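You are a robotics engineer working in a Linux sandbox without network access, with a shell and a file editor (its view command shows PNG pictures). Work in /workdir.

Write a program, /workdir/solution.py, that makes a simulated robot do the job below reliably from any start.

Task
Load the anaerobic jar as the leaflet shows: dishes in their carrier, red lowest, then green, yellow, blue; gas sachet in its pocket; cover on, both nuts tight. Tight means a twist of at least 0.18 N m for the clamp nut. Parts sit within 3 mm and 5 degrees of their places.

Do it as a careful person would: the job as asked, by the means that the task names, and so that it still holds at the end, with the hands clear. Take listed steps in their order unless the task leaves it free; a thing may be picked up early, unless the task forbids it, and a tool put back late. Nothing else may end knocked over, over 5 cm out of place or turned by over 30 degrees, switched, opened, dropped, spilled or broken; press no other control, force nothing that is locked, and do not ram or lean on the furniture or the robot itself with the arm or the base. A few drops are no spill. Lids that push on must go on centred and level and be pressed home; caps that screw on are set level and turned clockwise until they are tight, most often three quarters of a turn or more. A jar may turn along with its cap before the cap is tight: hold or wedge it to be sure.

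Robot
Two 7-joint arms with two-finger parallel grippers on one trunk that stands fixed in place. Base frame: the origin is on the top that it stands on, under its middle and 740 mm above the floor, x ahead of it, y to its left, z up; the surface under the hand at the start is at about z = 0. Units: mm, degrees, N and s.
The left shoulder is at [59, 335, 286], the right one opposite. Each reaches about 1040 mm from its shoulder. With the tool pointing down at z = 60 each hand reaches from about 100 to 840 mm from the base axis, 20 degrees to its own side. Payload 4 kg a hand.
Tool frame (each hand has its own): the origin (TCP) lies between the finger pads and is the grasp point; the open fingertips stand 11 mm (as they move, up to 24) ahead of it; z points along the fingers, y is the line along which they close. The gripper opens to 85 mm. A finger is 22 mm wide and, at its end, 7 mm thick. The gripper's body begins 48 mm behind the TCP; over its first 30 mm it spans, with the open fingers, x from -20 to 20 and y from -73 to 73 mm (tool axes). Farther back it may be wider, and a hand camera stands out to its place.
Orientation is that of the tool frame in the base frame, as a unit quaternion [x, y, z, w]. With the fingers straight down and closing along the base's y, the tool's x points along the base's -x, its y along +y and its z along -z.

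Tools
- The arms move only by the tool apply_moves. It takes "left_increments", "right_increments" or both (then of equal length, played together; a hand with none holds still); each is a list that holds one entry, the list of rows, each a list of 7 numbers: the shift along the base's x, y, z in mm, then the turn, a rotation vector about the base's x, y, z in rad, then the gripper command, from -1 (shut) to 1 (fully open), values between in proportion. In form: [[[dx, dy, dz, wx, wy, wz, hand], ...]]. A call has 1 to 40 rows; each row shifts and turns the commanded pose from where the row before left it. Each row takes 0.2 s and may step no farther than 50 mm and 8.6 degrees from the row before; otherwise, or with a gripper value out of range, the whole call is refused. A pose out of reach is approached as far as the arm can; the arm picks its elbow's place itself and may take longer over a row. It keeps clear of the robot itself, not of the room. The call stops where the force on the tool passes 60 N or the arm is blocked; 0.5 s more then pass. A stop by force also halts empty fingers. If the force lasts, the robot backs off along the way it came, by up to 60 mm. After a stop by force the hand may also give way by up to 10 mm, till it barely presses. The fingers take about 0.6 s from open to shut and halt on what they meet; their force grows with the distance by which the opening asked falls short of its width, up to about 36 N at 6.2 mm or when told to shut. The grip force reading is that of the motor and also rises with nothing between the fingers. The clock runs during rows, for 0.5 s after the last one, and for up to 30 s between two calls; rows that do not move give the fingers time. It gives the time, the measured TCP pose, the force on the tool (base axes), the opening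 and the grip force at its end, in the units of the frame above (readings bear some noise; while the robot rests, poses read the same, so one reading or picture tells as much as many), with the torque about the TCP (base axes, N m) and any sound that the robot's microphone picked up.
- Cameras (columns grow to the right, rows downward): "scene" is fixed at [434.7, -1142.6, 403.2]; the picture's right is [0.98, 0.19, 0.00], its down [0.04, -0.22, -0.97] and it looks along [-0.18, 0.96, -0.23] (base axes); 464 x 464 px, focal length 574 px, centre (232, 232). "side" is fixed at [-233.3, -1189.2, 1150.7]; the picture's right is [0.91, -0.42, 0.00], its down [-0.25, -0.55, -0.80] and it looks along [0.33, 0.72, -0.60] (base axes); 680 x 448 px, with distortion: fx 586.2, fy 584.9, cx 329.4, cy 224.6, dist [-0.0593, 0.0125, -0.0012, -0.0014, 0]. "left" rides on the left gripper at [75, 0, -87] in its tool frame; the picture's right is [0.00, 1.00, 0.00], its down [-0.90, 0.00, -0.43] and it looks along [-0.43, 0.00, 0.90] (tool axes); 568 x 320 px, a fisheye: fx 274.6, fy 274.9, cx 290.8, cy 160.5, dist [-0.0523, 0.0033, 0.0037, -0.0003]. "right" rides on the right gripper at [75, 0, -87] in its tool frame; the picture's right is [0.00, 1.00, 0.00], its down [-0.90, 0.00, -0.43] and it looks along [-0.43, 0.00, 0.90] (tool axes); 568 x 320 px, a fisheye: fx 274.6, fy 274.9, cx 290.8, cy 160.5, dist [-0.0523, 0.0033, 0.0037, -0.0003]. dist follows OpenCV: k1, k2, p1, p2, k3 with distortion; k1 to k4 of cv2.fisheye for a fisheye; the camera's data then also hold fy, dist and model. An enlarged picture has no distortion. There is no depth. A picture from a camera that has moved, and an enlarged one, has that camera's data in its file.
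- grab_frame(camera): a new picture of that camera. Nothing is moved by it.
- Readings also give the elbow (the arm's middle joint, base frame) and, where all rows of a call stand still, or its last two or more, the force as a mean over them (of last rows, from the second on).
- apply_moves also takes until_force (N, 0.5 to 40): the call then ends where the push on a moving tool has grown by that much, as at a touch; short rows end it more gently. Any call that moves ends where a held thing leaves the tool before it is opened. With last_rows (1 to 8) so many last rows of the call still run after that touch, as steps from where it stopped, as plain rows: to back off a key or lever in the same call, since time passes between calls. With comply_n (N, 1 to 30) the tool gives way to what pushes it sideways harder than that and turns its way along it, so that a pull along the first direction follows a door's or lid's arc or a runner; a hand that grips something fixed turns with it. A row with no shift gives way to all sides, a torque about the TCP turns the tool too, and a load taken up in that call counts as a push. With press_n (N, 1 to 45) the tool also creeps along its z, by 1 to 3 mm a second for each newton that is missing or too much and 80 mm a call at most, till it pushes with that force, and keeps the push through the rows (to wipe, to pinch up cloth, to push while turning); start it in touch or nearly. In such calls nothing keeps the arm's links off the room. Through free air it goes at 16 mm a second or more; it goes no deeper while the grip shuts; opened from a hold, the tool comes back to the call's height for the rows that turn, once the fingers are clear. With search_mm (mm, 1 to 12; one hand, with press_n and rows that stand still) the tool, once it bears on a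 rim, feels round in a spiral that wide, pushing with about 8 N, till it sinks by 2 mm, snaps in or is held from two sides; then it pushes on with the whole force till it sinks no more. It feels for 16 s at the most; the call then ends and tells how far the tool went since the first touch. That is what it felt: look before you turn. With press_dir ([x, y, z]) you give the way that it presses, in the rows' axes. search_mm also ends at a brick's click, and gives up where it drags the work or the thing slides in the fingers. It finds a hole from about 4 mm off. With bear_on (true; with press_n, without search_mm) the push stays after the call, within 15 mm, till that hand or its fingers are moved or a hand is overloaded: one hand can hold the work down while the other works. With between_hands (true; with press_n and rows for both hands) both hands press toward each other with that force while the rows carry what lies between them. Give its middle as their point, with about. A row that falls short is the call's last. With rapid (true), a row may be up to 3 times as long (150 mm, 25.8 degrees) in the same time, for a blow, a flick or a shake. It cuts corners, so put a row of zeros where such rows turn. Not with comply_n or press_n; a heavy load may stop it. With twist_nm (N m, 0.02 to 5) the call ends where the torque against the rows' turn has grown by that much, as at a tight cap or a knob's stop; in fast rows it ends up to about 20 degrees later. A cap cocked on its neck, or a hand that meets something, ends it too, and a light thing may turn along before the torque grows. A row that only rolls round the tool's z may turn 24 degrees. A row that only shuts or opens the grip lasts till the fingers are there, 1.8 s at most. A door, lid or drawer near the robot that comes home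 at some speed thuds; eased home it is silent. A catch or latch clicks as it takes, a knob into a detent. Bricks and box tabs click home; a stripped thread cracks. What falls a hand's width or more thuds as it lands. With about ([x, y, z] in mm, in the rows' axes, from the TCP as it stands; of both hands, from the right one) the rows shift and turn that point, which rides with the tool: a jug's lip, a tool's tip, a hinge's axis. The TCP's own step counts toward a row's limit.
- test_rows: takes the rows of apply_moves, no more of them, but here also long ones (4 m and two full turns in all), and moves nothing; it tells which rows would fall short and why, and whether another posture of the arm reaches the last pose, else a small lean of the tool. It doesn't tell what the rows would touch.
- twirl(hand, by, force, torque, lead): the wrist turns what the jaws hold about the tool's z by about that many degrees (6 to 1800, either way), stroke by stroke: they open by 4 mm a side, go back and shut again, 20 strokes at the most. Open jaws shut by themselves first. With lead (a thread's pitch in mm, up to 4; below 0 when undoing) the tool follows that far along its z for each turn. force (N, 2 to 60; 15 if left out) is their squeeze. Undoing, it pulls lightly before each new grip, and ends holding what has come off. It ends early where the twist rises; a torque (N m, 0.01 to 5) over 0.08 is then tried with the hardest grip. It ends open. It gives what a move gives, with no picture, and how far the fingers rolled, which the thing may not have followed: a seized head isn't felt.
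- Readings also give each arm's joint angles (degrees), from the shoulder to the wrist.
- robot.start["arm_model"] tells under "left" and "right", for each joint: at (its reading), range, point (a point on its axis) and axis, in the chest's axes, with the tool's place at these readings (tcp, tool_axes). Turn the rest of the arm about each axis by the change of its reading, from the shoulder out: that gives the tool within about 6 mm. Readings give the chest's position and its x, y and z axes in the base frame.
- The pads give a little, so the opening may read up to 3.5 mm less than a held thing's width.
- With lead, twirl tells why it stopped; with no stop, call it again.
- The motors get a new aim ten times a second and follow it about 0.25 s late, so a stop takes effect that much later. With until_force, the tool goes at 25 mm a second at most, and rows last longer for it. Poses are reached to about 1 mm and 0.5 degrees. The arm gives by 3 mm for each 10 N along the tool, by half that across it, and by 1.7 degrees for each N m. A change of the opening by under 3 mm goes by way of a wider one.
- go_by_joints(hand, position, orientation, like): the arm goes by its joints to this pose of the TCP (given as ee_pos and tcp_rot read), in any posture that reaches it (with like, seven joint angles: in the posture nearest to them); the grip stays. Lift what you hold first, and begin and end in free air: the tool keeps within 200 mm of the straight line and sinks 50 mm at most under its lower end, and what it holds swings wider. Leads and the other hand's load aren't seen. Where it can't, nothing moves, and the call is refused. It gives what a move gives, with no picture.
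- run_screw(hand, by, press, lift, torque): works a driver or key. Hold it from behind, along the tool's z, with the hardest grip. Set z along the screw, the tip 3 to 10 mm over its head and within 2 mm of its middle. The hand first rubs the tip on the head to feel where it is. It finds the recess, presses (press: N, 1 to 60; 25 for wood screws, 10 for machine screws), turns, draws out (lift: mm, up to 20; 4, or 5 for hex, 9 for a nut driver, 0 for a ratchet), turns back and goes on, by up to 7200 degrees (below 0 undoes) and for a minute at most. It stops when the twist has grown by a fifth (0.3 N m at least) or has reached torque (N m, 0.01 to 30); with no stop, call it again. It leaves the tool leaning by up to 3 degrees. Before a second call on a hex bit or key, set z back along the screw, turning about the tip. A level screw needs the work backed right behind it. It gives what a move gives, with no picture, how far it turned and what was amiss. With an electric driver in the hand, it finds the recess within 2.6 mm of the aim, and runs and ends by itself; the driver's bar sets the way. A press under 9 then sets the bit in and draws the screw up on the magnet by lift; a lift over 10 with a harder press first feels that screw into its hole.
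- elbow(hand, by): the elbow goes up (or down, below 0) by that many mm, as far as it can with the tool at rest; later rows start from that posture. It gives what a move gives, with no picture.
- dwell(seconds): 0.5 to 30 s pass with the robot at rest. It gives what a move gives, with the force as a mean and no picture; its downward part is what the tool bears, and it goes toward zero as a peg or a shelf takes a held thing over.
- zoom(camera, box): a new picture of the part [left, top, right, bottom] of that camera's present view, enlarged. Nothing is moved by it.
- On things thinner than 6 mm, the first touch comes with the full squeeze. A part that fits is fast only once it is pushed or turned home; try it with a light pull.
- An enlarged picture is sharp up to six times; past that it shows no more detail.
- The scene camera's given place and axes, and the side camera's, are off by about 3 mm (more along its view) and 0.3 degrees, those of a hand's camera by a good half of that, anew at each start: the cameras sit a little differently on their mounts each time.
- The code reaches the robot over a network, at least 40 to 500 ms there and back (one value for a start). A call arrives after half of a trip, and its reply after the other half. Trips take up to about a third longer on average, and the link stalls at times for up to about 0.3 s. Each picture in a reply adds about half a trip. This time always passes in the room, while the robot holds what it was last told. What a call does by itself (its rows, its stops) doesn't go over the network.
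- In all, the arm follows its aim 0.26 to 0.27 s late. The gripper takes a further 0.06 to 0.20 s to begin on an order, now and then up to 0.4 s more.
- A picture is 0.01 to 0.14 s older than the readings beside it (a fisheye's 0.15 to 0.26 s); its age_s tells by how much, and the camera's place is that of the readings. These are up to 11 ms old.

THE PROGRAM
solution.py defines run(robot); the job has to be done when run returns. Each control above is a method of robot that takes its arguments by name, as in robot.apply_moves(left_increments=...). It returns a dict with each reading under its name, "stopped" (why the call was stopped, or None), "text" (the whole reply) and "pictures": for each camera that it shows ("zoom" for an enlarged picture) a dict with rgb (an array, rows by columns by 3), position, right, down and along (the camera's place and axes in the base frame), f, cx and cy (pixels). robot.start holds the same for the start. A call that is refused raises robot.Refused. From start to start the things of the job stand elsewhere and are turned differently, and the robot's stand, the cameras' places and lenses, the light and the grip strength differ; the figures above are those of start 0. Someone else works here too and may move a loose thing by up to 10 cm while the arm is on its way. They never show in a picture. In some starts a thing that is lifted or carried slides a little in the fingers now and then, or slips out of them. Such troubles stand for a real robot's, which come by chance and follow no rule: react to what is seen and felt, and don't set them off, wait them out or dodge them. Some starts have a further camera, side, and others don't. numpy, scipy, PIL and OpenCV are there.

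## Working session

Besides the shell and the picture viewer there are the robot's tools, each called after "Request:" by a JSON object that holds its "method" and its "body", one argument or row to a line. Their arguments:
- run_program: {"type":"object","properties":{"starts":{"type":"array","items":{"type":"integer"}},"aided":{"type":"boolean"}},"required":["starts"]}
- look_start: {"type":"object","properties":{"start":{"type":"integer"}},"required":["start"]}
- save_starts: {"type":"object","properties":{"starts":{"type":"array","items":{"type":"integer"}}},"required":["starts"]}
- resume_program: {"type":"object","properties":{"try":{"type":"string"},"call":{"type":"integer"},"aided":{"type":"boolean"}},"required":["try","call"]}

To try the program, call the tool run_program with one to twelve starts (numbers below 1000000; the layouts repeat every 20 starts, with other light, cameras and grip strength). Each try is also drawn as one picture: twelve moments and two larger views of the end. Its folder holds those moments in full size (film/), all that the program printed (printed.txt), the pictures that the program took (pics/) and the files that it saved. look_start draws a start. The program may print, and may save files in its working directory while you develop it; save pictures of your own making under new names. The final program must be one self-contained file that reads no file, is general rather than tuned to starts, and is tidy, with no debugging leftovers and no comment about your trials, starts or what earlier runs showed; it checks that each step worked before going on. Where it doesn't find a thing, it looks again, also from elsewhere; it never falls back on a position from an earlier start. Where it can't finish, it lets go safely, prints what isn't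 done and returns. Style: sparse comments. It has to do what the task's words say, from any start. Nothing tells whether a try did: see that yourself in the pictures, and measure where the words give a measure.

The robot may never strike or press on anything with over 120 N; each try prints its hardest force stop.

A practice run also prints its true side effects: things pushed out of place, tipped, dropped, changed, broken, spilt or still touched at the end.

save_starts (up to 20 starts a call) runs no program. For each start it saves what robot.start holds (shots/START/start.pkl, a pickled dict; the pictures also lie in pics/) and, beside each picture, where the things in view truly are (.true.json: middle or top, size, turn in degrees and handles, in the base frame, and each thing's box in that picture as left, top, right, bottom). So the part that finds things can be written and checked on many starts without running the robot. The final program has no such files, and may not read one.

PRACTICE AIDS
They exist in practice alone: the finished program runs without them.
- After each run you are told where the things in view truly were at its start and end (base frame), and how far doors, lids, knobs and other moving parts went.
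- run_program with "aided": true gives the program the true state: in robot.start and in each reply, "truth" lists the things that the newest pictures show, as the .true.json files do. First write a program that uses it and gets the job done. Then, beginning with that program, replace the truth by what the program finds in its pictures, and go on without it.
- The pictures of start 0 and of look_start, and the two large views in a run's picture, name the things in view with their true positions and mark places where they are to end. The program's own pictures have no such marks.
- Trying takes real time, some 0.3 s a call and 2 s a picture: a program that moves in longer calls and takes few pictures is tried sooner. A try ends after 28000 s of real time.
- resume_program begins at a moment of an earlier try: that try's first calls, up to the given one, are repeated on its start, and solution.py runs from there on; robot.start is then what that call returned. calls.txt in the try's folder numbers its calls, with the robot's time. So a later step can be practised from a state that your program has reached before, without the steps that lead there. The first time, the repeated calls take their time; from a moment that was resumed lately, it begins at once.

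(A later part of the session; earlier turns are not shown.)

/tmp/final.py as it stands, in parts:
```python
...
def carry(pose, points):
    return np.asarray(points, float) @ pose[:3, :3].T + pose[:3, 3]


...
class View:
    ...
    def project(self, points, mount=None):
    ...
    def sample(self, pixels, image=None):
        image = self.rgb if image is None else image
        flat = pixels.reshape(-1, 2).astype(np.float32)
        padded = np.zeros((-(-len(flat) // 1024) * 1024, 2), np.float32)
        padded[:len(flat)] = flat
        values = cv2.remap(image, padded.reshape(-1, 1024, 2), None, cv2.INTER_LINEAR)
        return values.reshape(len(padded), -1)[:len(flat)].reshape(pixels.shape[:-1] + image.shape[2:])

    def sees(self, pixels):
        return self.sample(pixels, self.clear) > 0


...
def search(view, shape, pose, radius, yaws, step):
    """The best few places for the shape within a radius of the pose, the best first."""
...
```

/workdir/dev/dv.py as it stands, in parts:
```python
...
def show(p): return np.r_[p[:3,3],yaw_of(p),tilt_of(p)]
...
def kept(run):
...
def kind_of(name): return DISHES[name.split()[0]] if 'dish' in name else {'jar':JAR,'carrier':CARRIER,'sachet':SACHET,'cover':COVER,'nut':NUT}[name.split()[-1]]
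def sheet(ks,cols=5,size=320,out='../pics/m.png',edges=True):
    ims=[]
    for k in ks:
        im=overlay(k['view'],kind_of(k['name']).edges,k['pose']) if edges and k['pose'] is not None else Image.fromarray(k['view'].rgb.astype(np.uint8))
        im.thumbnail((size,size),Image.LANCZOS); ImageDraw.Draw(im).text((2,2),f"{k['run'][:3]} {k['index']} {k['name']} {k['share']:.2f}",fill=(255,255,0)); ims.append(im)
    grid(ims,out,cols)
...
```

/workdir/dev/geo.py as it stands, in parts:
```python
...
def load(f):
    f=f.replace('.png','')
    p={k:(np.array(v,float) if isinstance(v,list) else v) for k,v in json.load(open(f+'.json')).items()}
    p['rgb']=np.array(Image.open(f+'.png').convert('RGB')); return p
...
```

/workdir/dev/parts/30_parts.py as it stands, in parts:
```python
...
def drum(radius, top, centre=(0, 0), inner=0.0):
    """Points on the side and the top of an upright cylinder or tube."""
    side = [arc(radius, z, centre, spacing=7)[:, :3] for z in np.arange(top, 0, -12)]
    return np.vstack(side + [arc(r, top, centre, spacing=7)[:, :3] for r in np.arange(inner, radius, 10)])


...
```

```bash
cd /workdir; grep -n -B4 -A3 "STOP.*limit" runs/031_start74/log.txt | cut -c1-210 | head -90
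```

```text
27-[71 114s] right at [144.9, 200.8, 174.8, -177.36, 0.16] elbow off [39.0, -7.0, -2.0] y -85.2 roll -78
28-[72 114s] match sachet pic 12 [146.24, 195.78, 4.13, 72.87, 0.0] share 1.0 [0.28, 1.0, 0.7, 0.62] 0 was [144.0, 201.0, 5.0, -0.0, 0.0]
29-[74 118s] right at [59.2, 155.6, 173.9, -177.36, 0.16] elbow off [38.0, 1.0, -2.0] y -111.1 roll -87
30-[75 118s] match blue dish pic 13 [33.3, 156.2, -0.89, -37.99, 0.0] share 1.0 [0.13, 1.0, 1.0, 0.62] 0 was [42.0, 156.0, 0.0, 0.0, 0.0]
31:[79 128s]    STOP apply_moves stopped in row 6 (right hand): the force on the tool passed its limit at 61 N (the readings are from after the
32-[83 136s] right at [311.4, -270.7, 174.6, 155.51, 0.26] elbow off [1.0, -5.0, 1.0] y -327.4 roll -38
33-[84 136s] match carrier pic 14 [311.29, -279.0, -2.4, 134.62, 0.0] share 0.23 [0.06, 0.23, 0.19, 0.16] 0 was [309.0, -270.0, 0.0, 0.0, 0.0]
34-[89 145s] right at [309.7, -267.2, 174.9, -85.06, 0.16] elbow off [2.0, -14.0, -0.0] y -335.6 roll 81
--
52-[135 215s]    elbow right [80.71, -48.88, -27.06] -> [17.75, -15.73, -3.73] roll 48.08
53-[136 217s] right at [419.6, 144.8, 221.9, -56.62, 0.11] elbow off [28.0, -22.0, -1.0] y -122.5 roll 70
54-[137 217s] match jar pic 24 [427.41, 134.18, -0.41, -88.95, 0.0] share 0.85 [0.84, 0.85, 0.84, 0.58] 0 was [424.7, 132.19, 0.0, -89.04, 0.0]
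55-[137 217s] calibrated right [-0.8, 0.57, -0.81, 0.32, -0.2, -0.09] [425.55, 133.98, 0.0, -88.98, 0.0] 0.96
56:[142 229s]    STOP apply_moves stopped in row 5 (right hand): the force on the tool passed its limit at 60 N (the readings are from after the
57-Trying again: the right arm was stopped: stopped in row 5 (right hand): the force on the tool passed its limit at 60 N (the readings are from after the stop); the commanded pose is now the measured one.
58-[147 238s] left at [418.1, 124.1, 222.8, 60.26, 0.32] elbow off [29.0, 48.0, -4.0] y 308.7 roll -90
59-[148 238s] match jar pic 25 [424.41, 133.62, 0.08, -88.94, 0.0] share 0.9 [0.89, 0.89, 0.9, 0.89] 0 was [425.55, 133.98, 0.0, -88.98, 0.0]
60:[150 240s]    STOP apply_moves stopped in row 4 (right hand): the force on the tool passed its limit at 67 N (the readings are from after the
61-Trying again: the right arm was stopped: stopped in row 4 (right hand): the force on the tool passed its limit at 67 N (the readings are from after the stop); the commanded pose is now the measured one.
62-[154 244s] left at [418.4, 122.4, 222.6, 60.41, 0.32] elbow off [32.0, 45.0, -3.0] y 305.6 roll -90
63-[155 244s] match jar pic 26 [424.32, 133.53, 0.23, -88.95, 0.0] share 0.89 [0.89, 0.89, 0.89, 0.23] 0 was [424.41, 133.62, 0.0, -88.94, 0.0]
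64:[157 246s]    STOP apply_moves stopped in row 4 (right hand): the force on the tool passed its limit at 71 N (the readings are from after the
65-Trying again: the right arm was stopped: stopped in row 4 (right hand): the force on the tool passed its limit at 71 N (the readings are from after the stop); the commanded pose is now the measured one.
66-[161 250s] left at [418.4, 122.4, 222.6, 60.41, 0.26] elbow off [32.0, 45.0, -3.0] y 305.6 roll -90
67-[162 250s] match jar pic 27 [424.3, 133.46, 0.28, -88.96, 0.0] share 0.9 [0.9, 0.9, 0.9, 0.23] 0 was [424.32, 133.53, 0.0, -88.95, 0.0]
68:[164 253s]    STOP apply_moves stopped in row 4 (right hand): the force on the tool passed its limit at 70 N (the readings are from after the
69-Trying again: the right arm was stopped: stopped in row 4 (right hand): the force on the tool passed its limit at 70 N (the readings are from after the stop); the commanded pose is now the measured one.
70-[168 256s] left at [418.4, 122.5, 222.5, 60.41, 0.26] elbow off [32.0, 45.0, -3.0] y 305.6 roll -90
71-[169 256s] match jar pic 28 [424.29, 133.46, 0.22, -88.98, 0.0] share 0.89 [0.89, 0.89, 0.89, 0.23] 0 was [424.3, 133.46, 0.0, -88.96, 0.0]
72:[171 258s]    STOP apply_moves stopped in row 4 (right hand): the force on the tool passed its limit at 70 N (the readings are from after the
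73-Trying again: the right arm was stopped: stopped in row 4 (right hand): the force on the tool passed its limit at 70 N (the readings are from after the stop); the commanded pose is now the measured one.
74-[175 263s] left at [418.4, 122.5, 222.4, 60.41, 0.32] elbow off [32.0, 45.0, -3.0] y 305.6 roll -90
75-[176 263s] match jar pic 29 [424.28, 133.52, 0.3, -88.95, 0.0] share 0.9 [0.9, 0.9, 0.9, 0.23] 0 was [424.29, 133.46, 0.0, -88.98, 0.0]
76:[178 265s]    STOP apply_moves stopped in row 4 (right hand): the force on the tool passed its limit at 72 N (the readings are from after the
77-Trying again: the right arm was stopped: stopped in row 4 (right hand): the force on the tool passed its limit at 72 N (the readings are from after the stop); the commanded pose is now the measured one.
78-[180 266s] left at [418.3, 122.6, 221.4, 60.41, 0.32] elbow off [33.0, 50.0, -5.0] y 310.3 roll -90
79-[181 266s] match jar pic 30 [424.31, 133.47, 0.19, -89.04, 0.0] share 0.9 [0.9, 0.9, 0.89, 0.23] 0 was [424.28, 133.52, 0.0, -88.95, 0.0]
--
112-[264 390s] guesses sachet stand [(1.01, [147.0, 204.0]), (0.02, [432.0, -540.0])]
113-[273 407s] left at [266.2, 372.5, 174.5, -179.89, 0.11] elbow off [1.0, 2.0, -2.0] y 329.7 roll -11
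114-[274 407s] match carrier pic 44 [207.85, 374.38, 0.0, -36.77, 0.0] share 0.94 [0.24, 0.94, 0.65, 0.69] 0 was [210.0, 372.0, 0.0, 0.0, 0.0]
115-[274 407s] carrier first -1.0 0.71 [240.0, 280.0, 0.0, 0.0, 0.0]
116:[276 414s]    STOP apply_moves stopped in row 2 (right hand): the force on the tool passed its limit at 84 N (the readings are from after the
117-Trying again: the right arm was stopped: stopped in row 2 (right hand): the force on the tool passed its limit at 84 N (the readings are from after the stop); the commanded pose is now the measured one.
118-[276 414s] carrier first -1.0 0.71 [240.0, 280.0, 0.0, 0.0, 0.0]
119-[281 426s] left at [237.0, 394.3, 148.9, 143.17, 27.99] elbow off [1.0, 33.0, -5.0] y 353.6 roll -20
```

View /workdir/runs/031_start74/film.png

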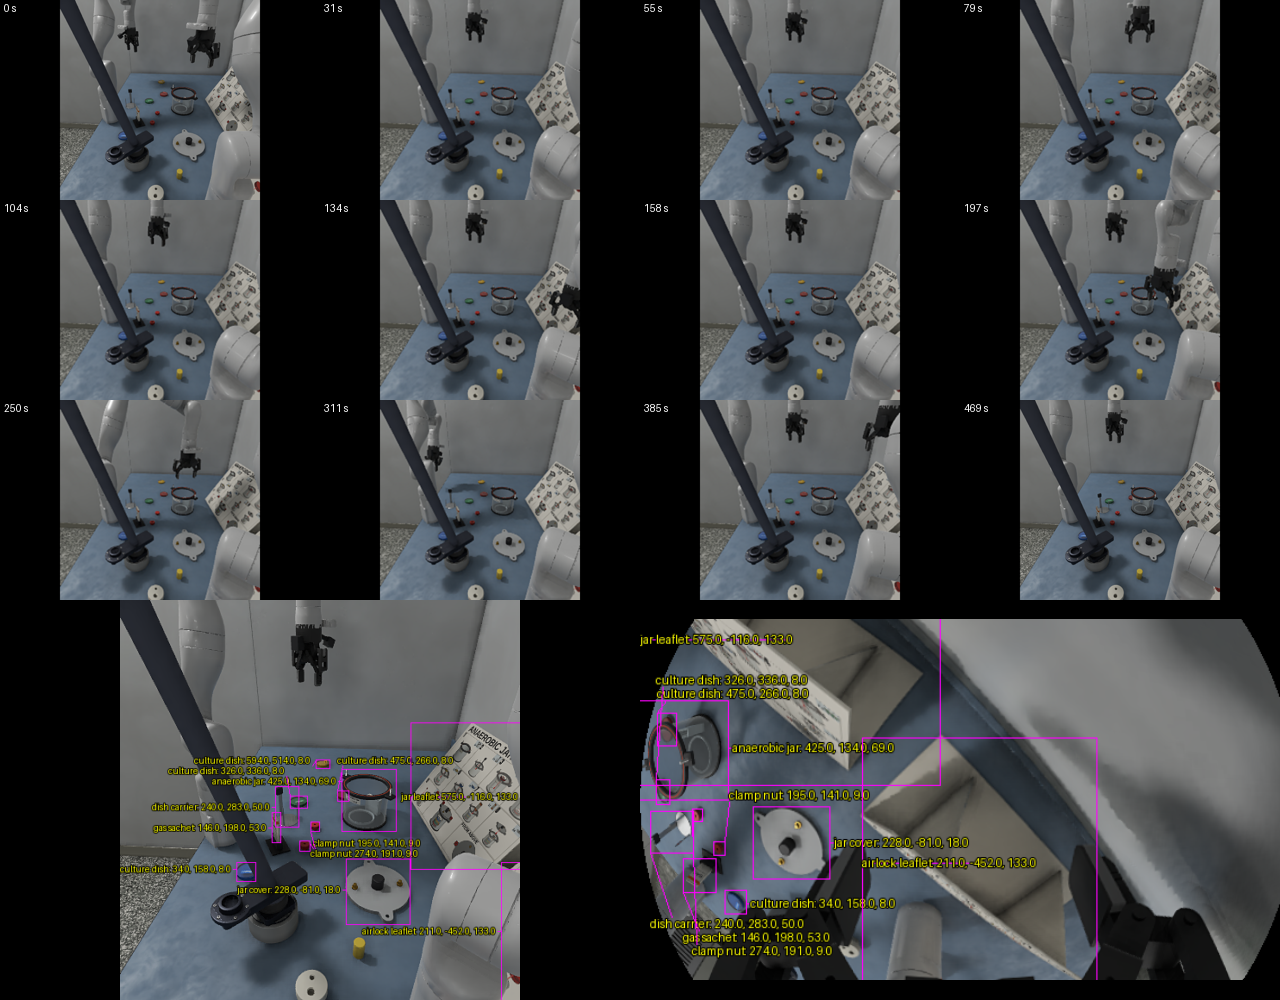

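```bash
cd /workdir; python3 - <<'E'
import json,glob,numpy as np,pickle
for i in range(20):
    seen={}
    for f in glob.glob(f'shots/{i}/pics/*.true.json'):
        d=json.load(open(f)); d=d if isinstance(d,list) else d.get('things',d)
        for t in d:
            if any(k in t['name'] for k in ('leaflet','bell','bung','flask')): seen[t['name']]=(t['centre'][:2],t['yaw'])
    s=pickle.load(open(f'shots/{i}/start.pkl','rb'))
    print(i,seen,np.round(s['left_ee_pos']).tolist(),np.round(s['right_ee_pos']).tolist())
E
sed -n '119,140p' runs/031_start74/log.txt | cut -c1-200
```

```text
0 {'jar leaflet': ([645.0, 28.0], -82.0)} [378.0, 504.0, 317.0] [376.0, 16.0, 335.0]
1 {} [461.0, 425.0, 367.0] [368.0, -80.0, 375.0]
2 {'jar leaflet': ([639.0, -40.0], -94.0), 'float bell': ([320.0, -510.0], -90.0), 'airlock leaflet': ([619.0, -620.0], -90.0)} [538.0, 76.0, 329.0] [458.0, -293.0, 328.0]
3 {'jar leaflet': ([648.0, -134.0], -91.0)} [467.0, 277.0, 342.0] [365.0, -90.0, 376.0]
4 {'jar leaflet': ([694.0, 80.0], -96.0), 'float bell': ([370.0, -360.0], -90.0)} [495.0, 474.0, 356.0] [376.0, -6.0, 284.0]
5 {'jar leaflet': ([707.0, -26.0], -96.0)} [482.0, 252.0, 308.0] [363.0, -99.0, 382.0]
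6 {'jar leaflet': ([703.0, 42.0], -91.0)} [423.0, 541.0, 383.0] [376.0, -6.0, 310.0]
7 {'jar leaflet': ([694.0, -72.0], -85.0)} [448.0, 307.0, 294.0] [362.0, -101.0, 361.0]
8 {'jar leaflet': ([662.0, 60.0], -88.0)} [422.0, 428.0, 358.0] [375.0, 35.0, 354.0]
9 {'jar leaflet': ([654.0, 29.0], -90.0)} [433.0, 454.0, 371.0] [372.0, -55.0, 383.0]
10 {'jar leaflet': ([677.0, -22.0], -81.0), 'float bell': ([370.0, -460.0], -90.0)} [412.0, 205.0, 304.0] [435.0, -149.0, 318.0]
11 {'jar leaflet': ([682.0, -124.0], -91.0), 'float bell': ([370.0, -510.0], -90.0)} [410.0, 208.0, 345.0] [472.0, -269.0, 326.0]
12 {'jar leaflet': ([692.0, -7.0], -95.0), 'float bell': ([370.0, -460.0], -90.0)} [445.0, 114.0, 317.0] [381.0, -258.0, 377.0]
13 {'jar leaflet': ([636.0, -54.0], -90.0)} [434.0, 328.0, 280.0] [368.0, -76.0, 349.0]
14 {'jar leaflet': ([575.0, -116.0], -128.0)} [350.0, 520.0, 357.0] [376.0, 3.0, 377.0]
15 {'jar leaflet': ([672.0, 14.0], -90.0)} [371.0, 272.0, 346.0] [369.0, -72.0, 368.0]
16 {'jar leaflet': ([610.0, -65.0], -93.0)} [384.0, 253.0, 308.0] [454.0, -74.0, 345.0]
17 {'jar leaflet': ([682.0, -107.0], -88.0)} [453.0, 404.0, 371.0] [374.0, -38.0, 328.0]
18 {'jar leaflet': ([657.0, -150.0], -86.0)} [421.0, 184.0, 335.0] [433.0, -154.0, 360.0]
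19 {'jar leaflet': ([632.0, -178.0], -89.0)} [412.0, 206.0, 340.0] [422.0, -182.0, 326.0]
[281 426s] left at [237.0, 394.3, 148.9, 143.17, 27.99] elbow off [1.0, 33.0, -5.0] y 353.6 roll -20
[282 426s] match carrier pic 45 [207.86, 374.73, 0.0, -36.98, 0.0] share 0.97 [0.97, 0.97, 0.97, 0.51] 0 was [207.85, 374.38, 0.0, -36.77, 0.0]
[285 431s] grip at [238.5, 395.9, 103.1, 142.9, 28.03] err [0.4, 0.13, -0.53] [0.09, -0.1, 0.12]
[286 432s] closed 11.0 [0.4, 0.3, -0.2] 32.9 [238.6, 395.9, 102.9, 143.01, 28.04]
[290 440s] left at [251.2, 316.8, 143.3, 179.89, 27.54] elbow off [-2.0, 26.0, 1.0] y 349.2 roll 1
[291 440s] in hand carrier pic 46 moved [-0.24, 0.01, -0.71] [-0.07, 0.15, -0.42] share 0.84
[292 443s]   lower 8 off [0.3, -0.59, 7.84] [-0.21, -0.19, 0.17] [0.3, 0.4, -1.2] 11.0
[293 444s]   lower 2.5 off [0.5, -0.49, 2.54] [-0.13, -0.19, 0.03] [0.8, 1.0, -0.6] 11.0
[294 446s]    STOP apply_moves stopped in row 5 (left hand): the force on the tool changed by as much as was asked; the commanded pose now li
[294 446s]   lower -6 off [-0.2, -0.09, 0.84] [0.15, 0.06, -0.28] [-0.2, -0.6, 0.7] 11.0
[296 449s] plan red dish -1.0 None
[296 449s] detour 0.55 ('left', 0) [280.0, 80.0, 0.0, 60.0, 0.0]
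[298 455s] left at [457.6, 340.8, 68.8, -168.07, 0.36] elbow off [0.0, 17.0, 0.0] y 352.4 roll 11
[299 455s] match red dish pic 47 [463.89, 338.69, 0.0, 102.11, 0.0] share 0.0 [0.0, 0.0, 0.0, 0.0] 0 was [464.26, 341.38, 0.0, 102.11, 0.0]
[301 459s] left at [482.8, 343.4, 173.9, -168.07, 0.32] elbow off [-0.0, 14.0, -0.0] y 350.4 roll 10
[302 459s] match red dish pic 48 [463.08, 320.92, 0.0, 132.11, 0.0] share 0.02 [0.0, 0.02, 0.02, 0.02] 0 was [464.26, 341.38, 0.0, 102.11, 0.0]
[304 463s] left at [469.5, 358.6, 174.8, -108.14, 0.36] elbow off [-2.0, -18.0, 0.0] y 323.0 roll 68
[305 463s] match red dish pic 49 [464.26, 341.38, 0.0, 102.11, 0.0] share 0.0 [0.0, 0.0, 0.0, 0.0] 0 was [464.26, 341.38, 0.0, 102.11, 0.0]
Trying again: the red dish is not where it was expected.
Not done: the red dish is not in its place; the green dish is not in its place; the yellow dish is not in its place; the blue dish is not in its place; the carrier is not in its place; the sachet is n
```

```bash
cd /workdir/dev; cat dv.py | head -60; ls ../runs/031_start74/pics | head -24; sed -n '1,26p' ../runs/031_start74/log.txt | cut -c1-170; sed -n '86,108p' ../runs/031_start74/log.txt | cut -c1-170
```

```text
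import json,glob,os,sys,pickle
from PIL import Image, ImageDraw
_here=os.path.dirname(os.path.abspath(__file__))
for _f in sorted(glob.glob(_here+'/parts/*.py')): exec(compile(open(_f).read(),_f,'exec'))
np.set_printoptions(suppress=True,linewidth=200,precision=2)
TRUTH={int(k):v for k,v in json.load(open(_here+'/truth.json')).items()}
def loadview(f,mount=None,opening=85.0):
    f=f.replace('.png','')
    p=json.load(open(f+'.json')); p['rgb']=np.array(Image.open(f+'.png').convert('RGB'))
    cam=place(*p['position']); cam[:3,:3]=np.column_stack([p[k] for k in ('right','down','along')])
    rel=place(75,0,-87); rel[:3,:3]=np.column_stack([[0,1,0],[-0.9024,0,-0.4309],[-0.4309,0,0.9024]])
    v=View(p,np.zeros(6) if mount is None else mount,cam@inverse(rel),opening); v.name=f; return v
def overlay(view,shape,pose,up=1,col=(0,255,0)):
    im=Image.fromarray(view.rgb.astype(np.uint8)); im=im.resize((im.size[0]*up,im.size[1]*up),Image.BICUBIC); d=ImageDraw.Draw(im)
    e,px,n,s=drawn(view,shape,pose)
    for u in (px+0.5)*up-0.5: d.rectangle([u[0],u[1],u[0]+1,u[1]+1],fill=col)
    return im
def grid(ims,out,cols=3,size=None):
    if size: ims=[i.resize((size,int(size*i.size[1]/i.size[0])),Image.LANCZOS) for i in ims]
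    w=max(i.size[0] for i in ims); h=max(i.size[1] for i in ims)
    M=Image.new('RGB',(w*cols,h*((len(ims)+cols-1)//cols)))
    for k,i in enumerate(ims): M.paste(i,(k%cols*w,k//cols*h))
    M.save(out)
def show(p): return np.r_[p[:3,3],yaw_of(p),tilt_of(p)]
def ortho(view,pose,z,x0,x1,y0,y1,res,ticks=10):
    U,V=np.meshgrid(np.arange(x0,x1,res),np.arange(y1,y0,-res))
    im=Image.fromarray(view.sample(view.project(carry(pose,np.stack([U,V,np.full_like(U,z)],-1)))).clip(0,255).astype(np.uint8))
    d=ImageDraw.Draw(im)
    if ticks:
        for x in np.arange(np.ceil(x0/ticks)*ticks,x1,ticks):
            d.text(((x-x0)/res,0),str(int(x)),fill=(255,255,0))
            for y in np.arange(np.ceil(y0/ticks)*ticks,y1,ticks): d.rectangle([(x-x0)/res,(y1-y)/res,(x-x0)/res+1,(y1-y)/res+1],fill=(0,255,0))
        for y in np.arange(np.ceil(y0/ticks)*ticks,y1,ticks): d.text((0,(y1-y)/res),str(int(y)),fill=(255,255,0))
    return im
def geofit(views,make,g0,pose,free=FLAT,ranges=(2,1,0.7,0.5),mounts=()):
    # make(g) -> shape; fits the geometry dict too
    keys=list(g0); g=dict(g0); free=list(free)
    for w in ranges:
        data=[]
        for v in views:
            eye=carry(inverse(pose),v.camera[:3,3]); E=make(g)(eye)
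            tagged=np.column_stack([E,np.arange(len(E))])
            pts,found,n,st=trace(v,lambda e:E,pose,w)
            idx=[int(np.argmin(np.abs(E[:,:3]-p).sum(1))) for p in pts]
            D=[]
            for k in keys:
                for eps in (1e-4,-1e-4):
                    E2=make({**g,k:g[k]+eps})(eye)
                    if len(E2)==len(E): break
                D.append((E2[idx,:3]-E[idx,:3])/eps)
            data.append((v,pts,np.array(D).reshape(len(keys),len(pts),3),found,n,st))
        def res(x):
            c=np.zeros(6); c[free]=x[:len(free)]; P=pose@shift(c); dg=x[len(free):len(free)+len(keys)]; out=[]
            ms=x[len(free)+len(keys):].reshape(-1,6)
            for v,pts,D,found,n,st in data:
                m=next((ms[i] for i,mm in enumerate(mounts) if mm is v.mount),None)
                out.append(np.sum((v.project(carry(P,pts+np.tensordot(dg,D,1)),m)-found)*n,1)*np.sqrt(st))
            return np.concatenate(out)
        x0=np.r_[np.zeros(len(free)+len(keys)),np.ravel(mounts)]
        prior=np.r_[np.full(len(free)+len(keys),0.05),np.tile([.3,.3,.3,3,3,3],len(mounts))]
000_left.json
000_left.png
000_right.json
000_right.png
000_scene.json
000_scene.png
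000_side.json
000_side.png
013_right.json
013_right.png
020_right.json
020_right.png
025_right.json
025_right.png
032_right.json
032_right.png
046_left.json
046_left.png
053_left.json
053_left.png
058_left.json
058_left.png
064_left.json
064_left.png
[3 12s] unwound [439.7, 410.2, 370.3, -179.77, 0.0] [-8.0, 10.1, 5.1, 83.7, -0.9, 86.3, 12.8]
[4 19s] unwound [441.0, -394.7, 370.3, -175.33, 7.41] [0.0, 7.1, 5.4, 87.7, 5.9, 81.7, 9.5]
[9 27s] right at [290.4, -330.1, 400.9, -90.32, 0.11] elbow off [-2.0, -5.0, -1.0] y -335.5 roll 90
[15 34s] right at [379.8, -350.0, 400.5, -179.89, 0.11] elbow off [-2.0, -4.0, -3.0] y -334.2 roll 4
[19 39s] right at [399.8, -121.4, 399.7, 180.0, 0.16] elbow off [14.0, -23.0, -1.0] y -308.3 roll -32
[25 46s] right at [399.3, -190.6, 400.0, 90.16, 0.26] elbow off [1.0, -8.0, -1.0] y -317.6 roll -112
[36 64s] left at [289.9, 329.9, 400.0, 90.0, 0.32] elbow off [-1.0, 5.0, -0.0] y 335.3 roll -90
[42 70s] left at [379.3, 350.2, 400.6, 179.77, 0.23] elbow off [-0.0, 8.0, -0.0] y 337.8 roll -4
[46 75s] left at [401.1, 121.1, 399.6, 179.89, 0.34] elbow off [16.0, 24.0, -2.0] y 309.5 roll 32
[51 81s] left at [399.2, 190.0, 400.0, -90.16, 0.36] elbow off [5.0, 7.0, -1.0] y 316.1 roll 112
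[52 81s] guesses jar [(0.91, [426.0, 132.0]), (0.24, [138.0, -540.0]), (0.16, [159.0, -477.0]), (0.12, [141.0, -390.0]), (0.12, [174.0, -429.0])]
[52 81s] guesses cover [(0.6, [234.0, -84.0]), (0.26, [339.0, -366.0]), (0.12, [441.0, -180.0]), (0.1, [60.0, -522.0]), (0.08, [585.0, -366.0])]
[52 81s] guesses red dish [(0.96, [462.0, 339.0]), (0.41, [198.0, 135.0]), (0.36, [276.0, 186.0]), (0.16, [480.0, 189.0]), (0.11, [345.0, 75.0])]
[52 81s] guesses green dish [(0.84, [327.0, 333.0])]
[52 81s] guesses yellow dish [(1.03, [594.0, 510.0]), (0.42, [72.0, -165.0])]
[52 81s] guesses blue dish [(1.04, [42.0, 156.0]), (0.09, [717.0, 99.0]), (0.08, [717.0, 336.0]), (0.08, [717.0, 195.0]), (0.07, [591.0, 627.0])]
[52 81s] guesses first nut [(1.04, [198.0, 141.0]), (1.04, [276.0, 189.0]), (0.22, [489.0, 177.0]), (0.19, [342.0, 96.0]), (0.14, [357.0, 201.0])]
[52 81s] guesses second nut [(1.04, [276.0, 189.0]), (0.22, [489.0, 177.0]), (0.19, [342.0, 96.0]), (0.14, [357.0, 201.0]), (0.14, [498.0, 48.0])]
[52 81s] guesses carrier [(0.76, [207.0, 369.0]), (0.29, [309.0, -270.0]), (0.27, [246.0, 627.0]), (0.23, [138.0, 201.0]), (0.2, [453.0, -417.0])]
[52 81s] guesses sachet stand [(1.01, [144.0, 201.0])]
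[54 87s] left at [425.7, 143.7, 222.2, -90.16, 0.11] elbow off [8.0, 16.0, -2.0] y 284.4 roll 117
[55 87s] match jar pic 9 [425.98, 134.82, -0.14, -88.86, 0.0] share 0.87 [0.55, 0.87, 0.63, 0.58] 0 was [426.0, 132.0, 0.0, 0.0, 0.0]
[58 92s] left at [283.8, 204.4, 173.9, -120.25, 0.16] elbow off [6.0, 9.0, 0.0] y 321.8 roll 89
[59 92s] match second nut pic 10 [274.64, 190.86, -0.71, 8.59, 0.0] share 0.99 [0.99, 0.99, 0.97, 0.7] 0 was [276.0, 189.0, 0.0, 0.0, 0.0]
[62 97s] left at [207.2, 155.1, 174.3, -120.16, 0.26] elbow off [7.0, 4.0, 2.0] y 329.3 roll 110
[63 97s] match first nut pic 11 [196.21, 141.01, -0.19, 2.77, 0.0] share 1.0 [1.0, 1.0, 1.0, 1.0] 0 was [198.0, 141.0, 0.0, 0.0, 0.0]
[197 297s] left at [221.5, 669.2, 148.2, -120.94, 28.12] elbow off [11.0, -7.0, -3.0] y 562.6 roll -3
[198 297s] match carrier pic 33 [239.29, 652.47, 0.0, 54.41, 0.0] share 0.49 [0.42, 0.48, 0.49, 0.47] 0 was [246.4, 641.13, 0.0, 59.34, 0.0]
[204 305s] left at [294.5, 612.0, 173.9, 149.15, 0.32] elbow off [-26.0, 23.0, -3.0] y 450.4 roll -81
[205 305s] match carrier pic 34 [241.65, 636.14, 0.0, 84.75, 0.0] share 0.63 [0.57, 0.63, 0.61, 0.6] 0 was [246.4, 641.13, 0.0, 59.34, 0.0]
[212 316s] left at [208.7, 650.4, 149.2, -95.43, 27.86] elbow off [24.0, -11.0, -2.0] y 556.8 roll 11
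[213 316s] match carrier pic 35 [241.39, 642.33, 0.0, 89.38, 0.0] share 0.36 [0.24, 0.33, 0.3, 0.36] 0 was [241.65, 636.14, 0.0, 84.75, 0.0]
[216 321s] grip at [207.9, 651.2, 104.3, -95.42, 28.01] err [0.06, 0.4, 0.67] [0.01, 0.02, 0.18]
[217 322s] closed 0.3 [-0.5, 0.9, 0.3] 26.0 [207.9, 651.2, 104.0, -95.42, 28.01]
Trying again: the fingers did not close on the carrier.
[226 342s] left at [320.5, 330.9, 399.1, 90.32, 0.11] elbow off [-4.0, -6.0, -1.0] y 323.6 roll -90
[232 348s] left at [410.8, 350.7, 399.3, 179.66, 0.11] elbow off [1.0, 14.0, -2.0] y 346.2 roll -3
[235 352s] left at [430.1, 119.8, 400.6, -180.0, 0.41] elbow off [22.0, 33.0, -3.0] y 307.9 roll 30
[239 357s] left at [429.2, 190.2, 400.7, -90.16, 0.23] elbow off [6.0, 13.0, -2.0] y 314.4 roll 111
[250 375s] right at [320.4, -329.1, 400.0, -89.92, 0.0] elbow off [3.0, -20.0, -1.0] y -350.2 roll 90
[256 381s] right at [410.0, -350.5, 400.1, 179.89, 0.36] elbow off [-1.0, 1.0, 1.0] y -330.7 roll 3
[259 385s] right at [430.4, -118.4, 401.3, -179.77, 0.16] elbow off [-2.0, 4.0, -0.0] y -271.3 roll -30
[263 390s] right at [430.7, -189.9, 400.0, 90.0, 0.16] elbow off [-4.0, 16.0, -1.0] y -285.2 roll -111
[264 390s] guesses jar [(0.97, [426.0, 132.0]), (0.12, [129.0, -540.0]), (0.09, [396.0, 147.0]), (0.08, [456.0, 132.0]), (0.07, [156.0, -459.0])]
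[264 390s] guesses cover [(0.68, [237.0, -84.0]), (0.12, [342.0, -366.0]), (0.06, [441.0, -180.0]), (0.05, [435.0, -501.0]), (0.05, [57.0, -528.0])]
[264 390s] guesses red dish [(1.03, [465.0, 339.0]), (0.09, [492.0, 237.0]), (0.08, [339.0, 258.0]), (0.06, [336.0, 81.0]), (0.06, [336.0, 126.0])]
[264 390s] guesses green dish [(0.81, [330.0, 333.0])]
[264 390s] guesses yellow dish [(1.04, [594.0, 510.0]), (0.2, [75.0, -159.0])]
[264 390s] guesses blue dish [(1.04, [42.0, 156.0]), (0.08, [717.0, 96.0]), (0.06, [75.0, 69.0]), (0.06, [717.0, 342.0]), (0.06, [708.0, 180.0])]
```

```bash
cd /workdir/dev; sed -n '60,100p' dv.py; cd ..; sed -n '33,46p' runs/031_start74/log.txt | cut -c1-170; python3 - <<'E'
import re,glob,collections,numpy as np
S=collections.defaultdict(list)
for f in glob.glob('/workdir/runs/0[123]*/log.txt'):
    if int(f.split('/')[-2][:3])<19: continue
    for l in open(f):
        m=re.search(r'match (.*?) pic \d+ \[.*?\] share ([\d.]+)',l)
        if m: S[m[1].split()[-1]].append(float(m[2]))
for k,v in S.items(): print(k,len(v),np.histogram(v,[0,.3,.4,.5,.55,.6,.65,.7,.75,.8,.9,1.01])[0])
E
```

```text
        prior=np.r_[np.full(len(free)+len(keys),0.05),np.tile([.3,.3,.3,3,3,3],len(mounts))]
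        Jm=np.column_stack([(res(x0+0.01*e)-res(x0))/0.01 for e in np.eye(len(x0))]); x=x0
        for wd in w*np.array([1,.7,.5,.3,.25,.25,.25]):
            m=res(x); Wt=Jm.T/(1+(m/wd)**2)**2
            x=x-np.linalg.solve(Wt@Jm+np.diag(prior**2),Wt@m+prior**2*x)
        class r: pass
        r.x=x; r.fun=res(x)
        c=np.zeros(6); c[free]=r.x[:len(free)]; pose=pose@shift(c)
        for i,k in enumerate(keys): g[k]+=r.x[len(free)+i]
        for i,m in enumerate(mounts): m[:]=r.x[len(free)+len(keys):].reshape(-1,6)[i]
    print('pose',show(pose),'mad',np.median(np.abs(r.fun)).round(3),{k:round(float(v),2) for k,v in g.items()},*mounts)
    return pose,g
def shots(d): return sorted([f for f in glob.glob(d+'/pics/*.png') if not os.path.basename(f).startswith('000_')],key=lambda f:int(os.path.basename(f).split('_')[0]))
def kept(run):
    d=glob.glob(f'{_here}/../runs/{run:03d}_*')[0] if isinstance(run,int) else f'{_here}/../runs/{run}'
    out=[]
    for k in pickle.load(open(d+'/kept.pkl','rb')):
        fs=shots(d)[k['index']-1:k['index']]
        if not fs: continue
        v=loadview(fs[0],k['mount']); v.tool=k['tool']; v.clear=np.unpackbits(k['clear'])[:v.clear.size].reshape(v.clear.shape)
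        k['view']=v; k['run']=os.path.basename(d); out.append(k)
    return out
DISHES={c:dish_kinds(c)[0] for c in TINTS}
def kind_of(name): return DISHES[name.split()[0]] if 'dish' in name else {'jar':JAR,'carrier':CARRIER,'sachet':SACHET,'cover':COVER,'nut':NUT}[name.split()[-1]]
def sheet(ks,cols=5,size=320,out='../pics/m.png',edges=True):
    ims=[]
    for k in ks:
        im=overlay(k['view'],kind_of(k['name']).edges,k['pose']) if edges and k['pose'] is not None else Image.fromarray(k['view'].rgb.astype(np.uint8))
        im.thumbnail((size,size),Image.LANCZOS); ImageDraw.Draw(im).text((2,2),f"{k['run'][:3]} {k['index']} {k['name']} {k['share']:.2f}",fill=(255,255,0)); ims.append(im)
    grid(ims,out,cols)
def multifit(items,make,g0,ranges=(2,1.2,0.8,0.6,0.5)):
    # items: dicts with views, pose, free, tag ; make(g,tag)->shape
    keys=list(g0); g=dict(g0)
    for w in ranges:
        rows=[]; off=len(keys); cols=[]
        for it in items:
            cols.append(off); off+=len(it['free'])
        Js,rs,ws=[],[],[]
        for it,c0 in zip(items,cols):
            for v in it['views']:
                pose=it['pose']; eye=carry(inverse(pose),v.camera[:3,3]); E=make(g,it.get('tag'))(eye)
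[84 136s] match carrier pic 14 [311.29, -279.0, -2.4, 134.62, 0.0] share 0.23 [0.06, 0.23, 0.19, 0.16] 0 was [309.0, -270.0, 0.0, 0.0, 0.0]
[89 145s] right at [309.7, -267.2, 174.9, -85.06, 0.16] elbow off [2.0, -14.0, -0.0] y -335.6 roll 81
[90 145s] match carrier pic 15 [295.73, -276.73, -1.47, -166.0, 0.0] share 0.26 [0.13, 0.22, 0.26, 0.2] 0 was [309.0, -270.0, 0.0, 0.0, 0.0]
[94 151s] right at [354.9, -237.3, 174.7, -144.72, 0.23] elbow off [5.0, -19.0, -1.0] y -324.6 roll 18
[95 151s] match carrier pic 16 [303.05, -273.81, 2.82, -145.41, 0.0] share 0.25 [0.07, 0.24, 0.23, 0.25] 0 was [309.0, -270.0, 0.0, 0.0, 0.0]
[104 166s] left at [303.1, 627.0, 175.0, -179.89, 0.58] elbow off [18.0, -18.0, 0.0] y 421.2 roll -51
[105 166s] match carrier pic 17 [246.4, 641.13, 0.57, 59.34, 0.0] share 0.69 [0.53, 0.69, 0.68, 0.62] 0 was [246.0, 627.0, 0.0, 0.0, 0.0]
[108 172s] left at [344.9, 333.5, 173.7, -179.66, 0.11] elbow off [-0.0, 2.0, -1.0] y 332.8 roll -1
[109 172s] match green dish pic 18 [326.42, 335.52, -0.1, -18.56, 0.0] share 1.0 [1.0, 1.0, 0.57, 0.69] 0 was [327.0, 333.0, 0.0, 0.0, 0.0]
[111 177s] left at [478.3, 339.3, 174.2, -179.66, 0.41] elbow off [-3.0, 1.0, 2.0] y 334.6 roll -1
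[112 177s] match red dish pic 19 [464.26, 341.38, -0.24, 102.11, 0.0] share 1.0 [0.64, 1.0, 0.68, 0.68] 0 was [462.0, 339.0, 0.0, 0.0, 0.0]
[115 182s] left at [611.5, 509.9, 174.5, -179.89, 0.32] elbow off [2.0, -3.0, 1.0] y 415.3 roll -18
[116 182s] match yellow dish pic 20 [594.96, 513.51, 0.25, 52.39, 0.0] share 1.0 [0.43, 1.0, 0.69, 0.69] 0 was [594.0, 510.0, 0.0, 0.0, 0.0]
[123 195s] right at [262.8, -83.2, 218.2, -176.68, 0.0] elbow off [17.0, -15.0, -1.0] y -299.9 roll -47
jar 149 [ 0  0  0  0  0  3  2  7  8 39 90]
nut 86 [ 0  0  0  0  0  0  1  3  3  6 73]
sachet 34 [ 0  0  1  1  1  0  1  1  2  3 24]
dish 219 [ 62   0   3   6   4   1   2   2   1  11 127]
carrier 97 [ 3  1  1  0  1  4  4  3  4 39 37]
cover 26 [ 0  0  3  3  1  0  0  0  3  6 10]
stud 7 [0 0 0 0 0 0 0 0 1 2 4]
```

```bash
cd /workdir/dev; python3 - <<'E'
from dv import *
ks=[k for k in kept('031_start74') if k['name']=='carrier' and k['index'] in (17,33,34,35)]
for r in ('020_start45','021_start46','021_start47','022_start49','022_start57','029_start4','030_start2','031_start62','019_start44'):
    ks+=[k for k in kept(r) if k['name']=='carrier' and 0.5<k['share']<0.76 and not k['held']]
for k in ks: print(k['run'],k['index'],round(k['share'],2),show(k['pose']),k['holder'])
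sheet(ks[:15],5,300)
E
```

```text
031_start74 17 0.69 [246.4  641.13   0.    59.34   0.  ] None
031_start74 33 0.49 [239.29 652.47   0.    54.41   0.  ] None
031_start74 34 0.63 [241.65 636.14   0.    84.75   0.  ] None
031_start74 35 0.36 [241.39 642.33   0.    89.38   0.  ] None
020_start45 46 0.62 [334.95  13.06   8.   -84.82   0.  ] jar
021_start46 11 0.73 [264.41 354.07   0.    10.72   0.  ] None
021_start46 50 0.62 [426.36 195.27   8.   -50.72   0.  ] jar
021_start47 58 0.67 [346.2   49.48   8.   -89.46   0.  ] jar
022_start49 52 0.7 [ 321.63   98.87    0.   -172.07    0.  ] None
022_start49 53 0.66 [ 321.56   98.61    0.   -173.02    0.  ] None
022_start49 58 0.63 [ 448.35   89.84    8.   -109.6     0.  ] jar
022_start49 59 0.7 [ 448.09   90.02    7.76 -108.61    0.  ] jar
022_start57 60 0.56 [ 449.27  -68.94    8.   -172.76    0.  ] jar
031_start62 49 0.68 [380.96 -62.33   8.   176.11   0.  ] jar
```

View /workdir/pics/m.png

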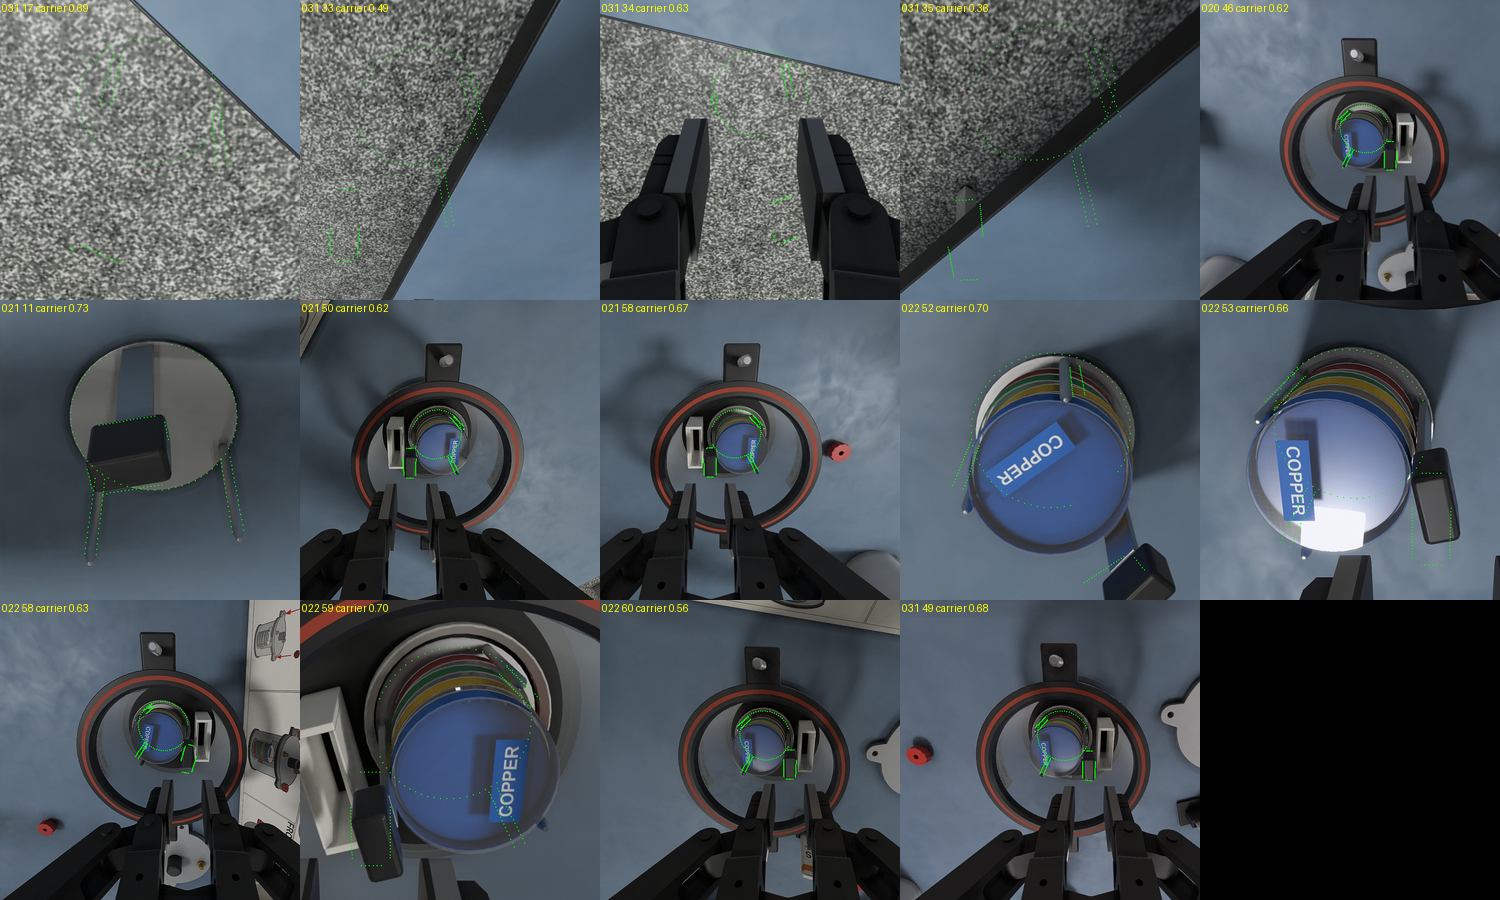

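```bash
cd /workdir/dev; python3 - <<'E'
from dv import *
def grain(view,points):
    grey=np.log(view.rgb.mean(-1)+8); rough=np.abs(cv2.GaussianBlur(grey,(0,0),1.0)-cv2.GaussianBlur(grey,(0,0),4.0))
    px=view.project(points); ok=view.sees(px)
    return float(np.median(view.sample(px,rough)[ok])) if ok.any() else 0
import collections
S=collections.defaultdict(list)
for r in ('031_start74','020_start45','021_start46','021_start47','022_start49','022_start57','029_start4','030_start2','031_start62','019_start44','027_start3'):
    for k in kept(r):
        if k['share']>0.5 and not k['held'] and k['name']!='stud':
            kind=kind_of(k['name']); pts=carry(k['pose'],drum(kind.radius+5,1.0)[:,:3])
            S[k['name'].split()[-1]].append((round(grain(k['view'],pts),3),r[:3]+r[9:],k['index'],k['holder']))
for n,v in S.items(): print(n,len(v),np.median([a[0] for a in v]),sorted(v,key=lambda a:-a[0])[:6])
E
```

```text
jar 130 0.012 [(0.084, '02146', 48, None), (0.079, '02257', 58, None), (0.072, '0273', 52, None), (0.064, '02257', 62, None), (0.063, '02146', 62, None), (0.061, '02147', 64, None)]
nut 64 0.005 [(0.021, '02147', 81, 'jar'), (0.019, '0273', 16, None), (0.018, '02045', 15, None), (0.014, '0273', 30, None), (0.013, '02257', 16, None), (0.012, '0273', 26, None)]
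sachet 30 0.036 [(0.133, '02147', 62, 'jar'), (0.119, '02146', 64, 'jar'), (0.087, '0273', 54, 'jar'), (0.084, '03162', 53, 'jar'), (0.069, '02257', 64, 'jar'), (0.053, '0294', 17, 'sachet stand')]
dish 137 0.012 [(0.086, '02257', 30, 'carrier'), (0.07, '02045', 30, 'carrier'), (0.065, '0302', 43, 'carrier'), (0.065, '03162', 29, 'carrier'), (0.056, '02147', 50, 'carrier'), (0.055, '02146', 32, 'carrier')]
carrier 87 0.006 [(0.092, '02257', 60, 'jar'), (0.091, '02146', 50, 'jar'), (0.074, '03174', 17, None), (0.074, '03162', 49, 'jar'), (0.073, '02045', 46, 'jar'), (0.071, '03174', 34, None)]
cover 18 0.004 [(0.006, '02257', 65, None), (0.005, '02045', 56, None), (0.005, '02045', 59, 'jar'), (0.005, '02147', 66, 'jar'), (0.005, '02257', 68, 'jar'), (0.005, '03162', 54, None)]
```

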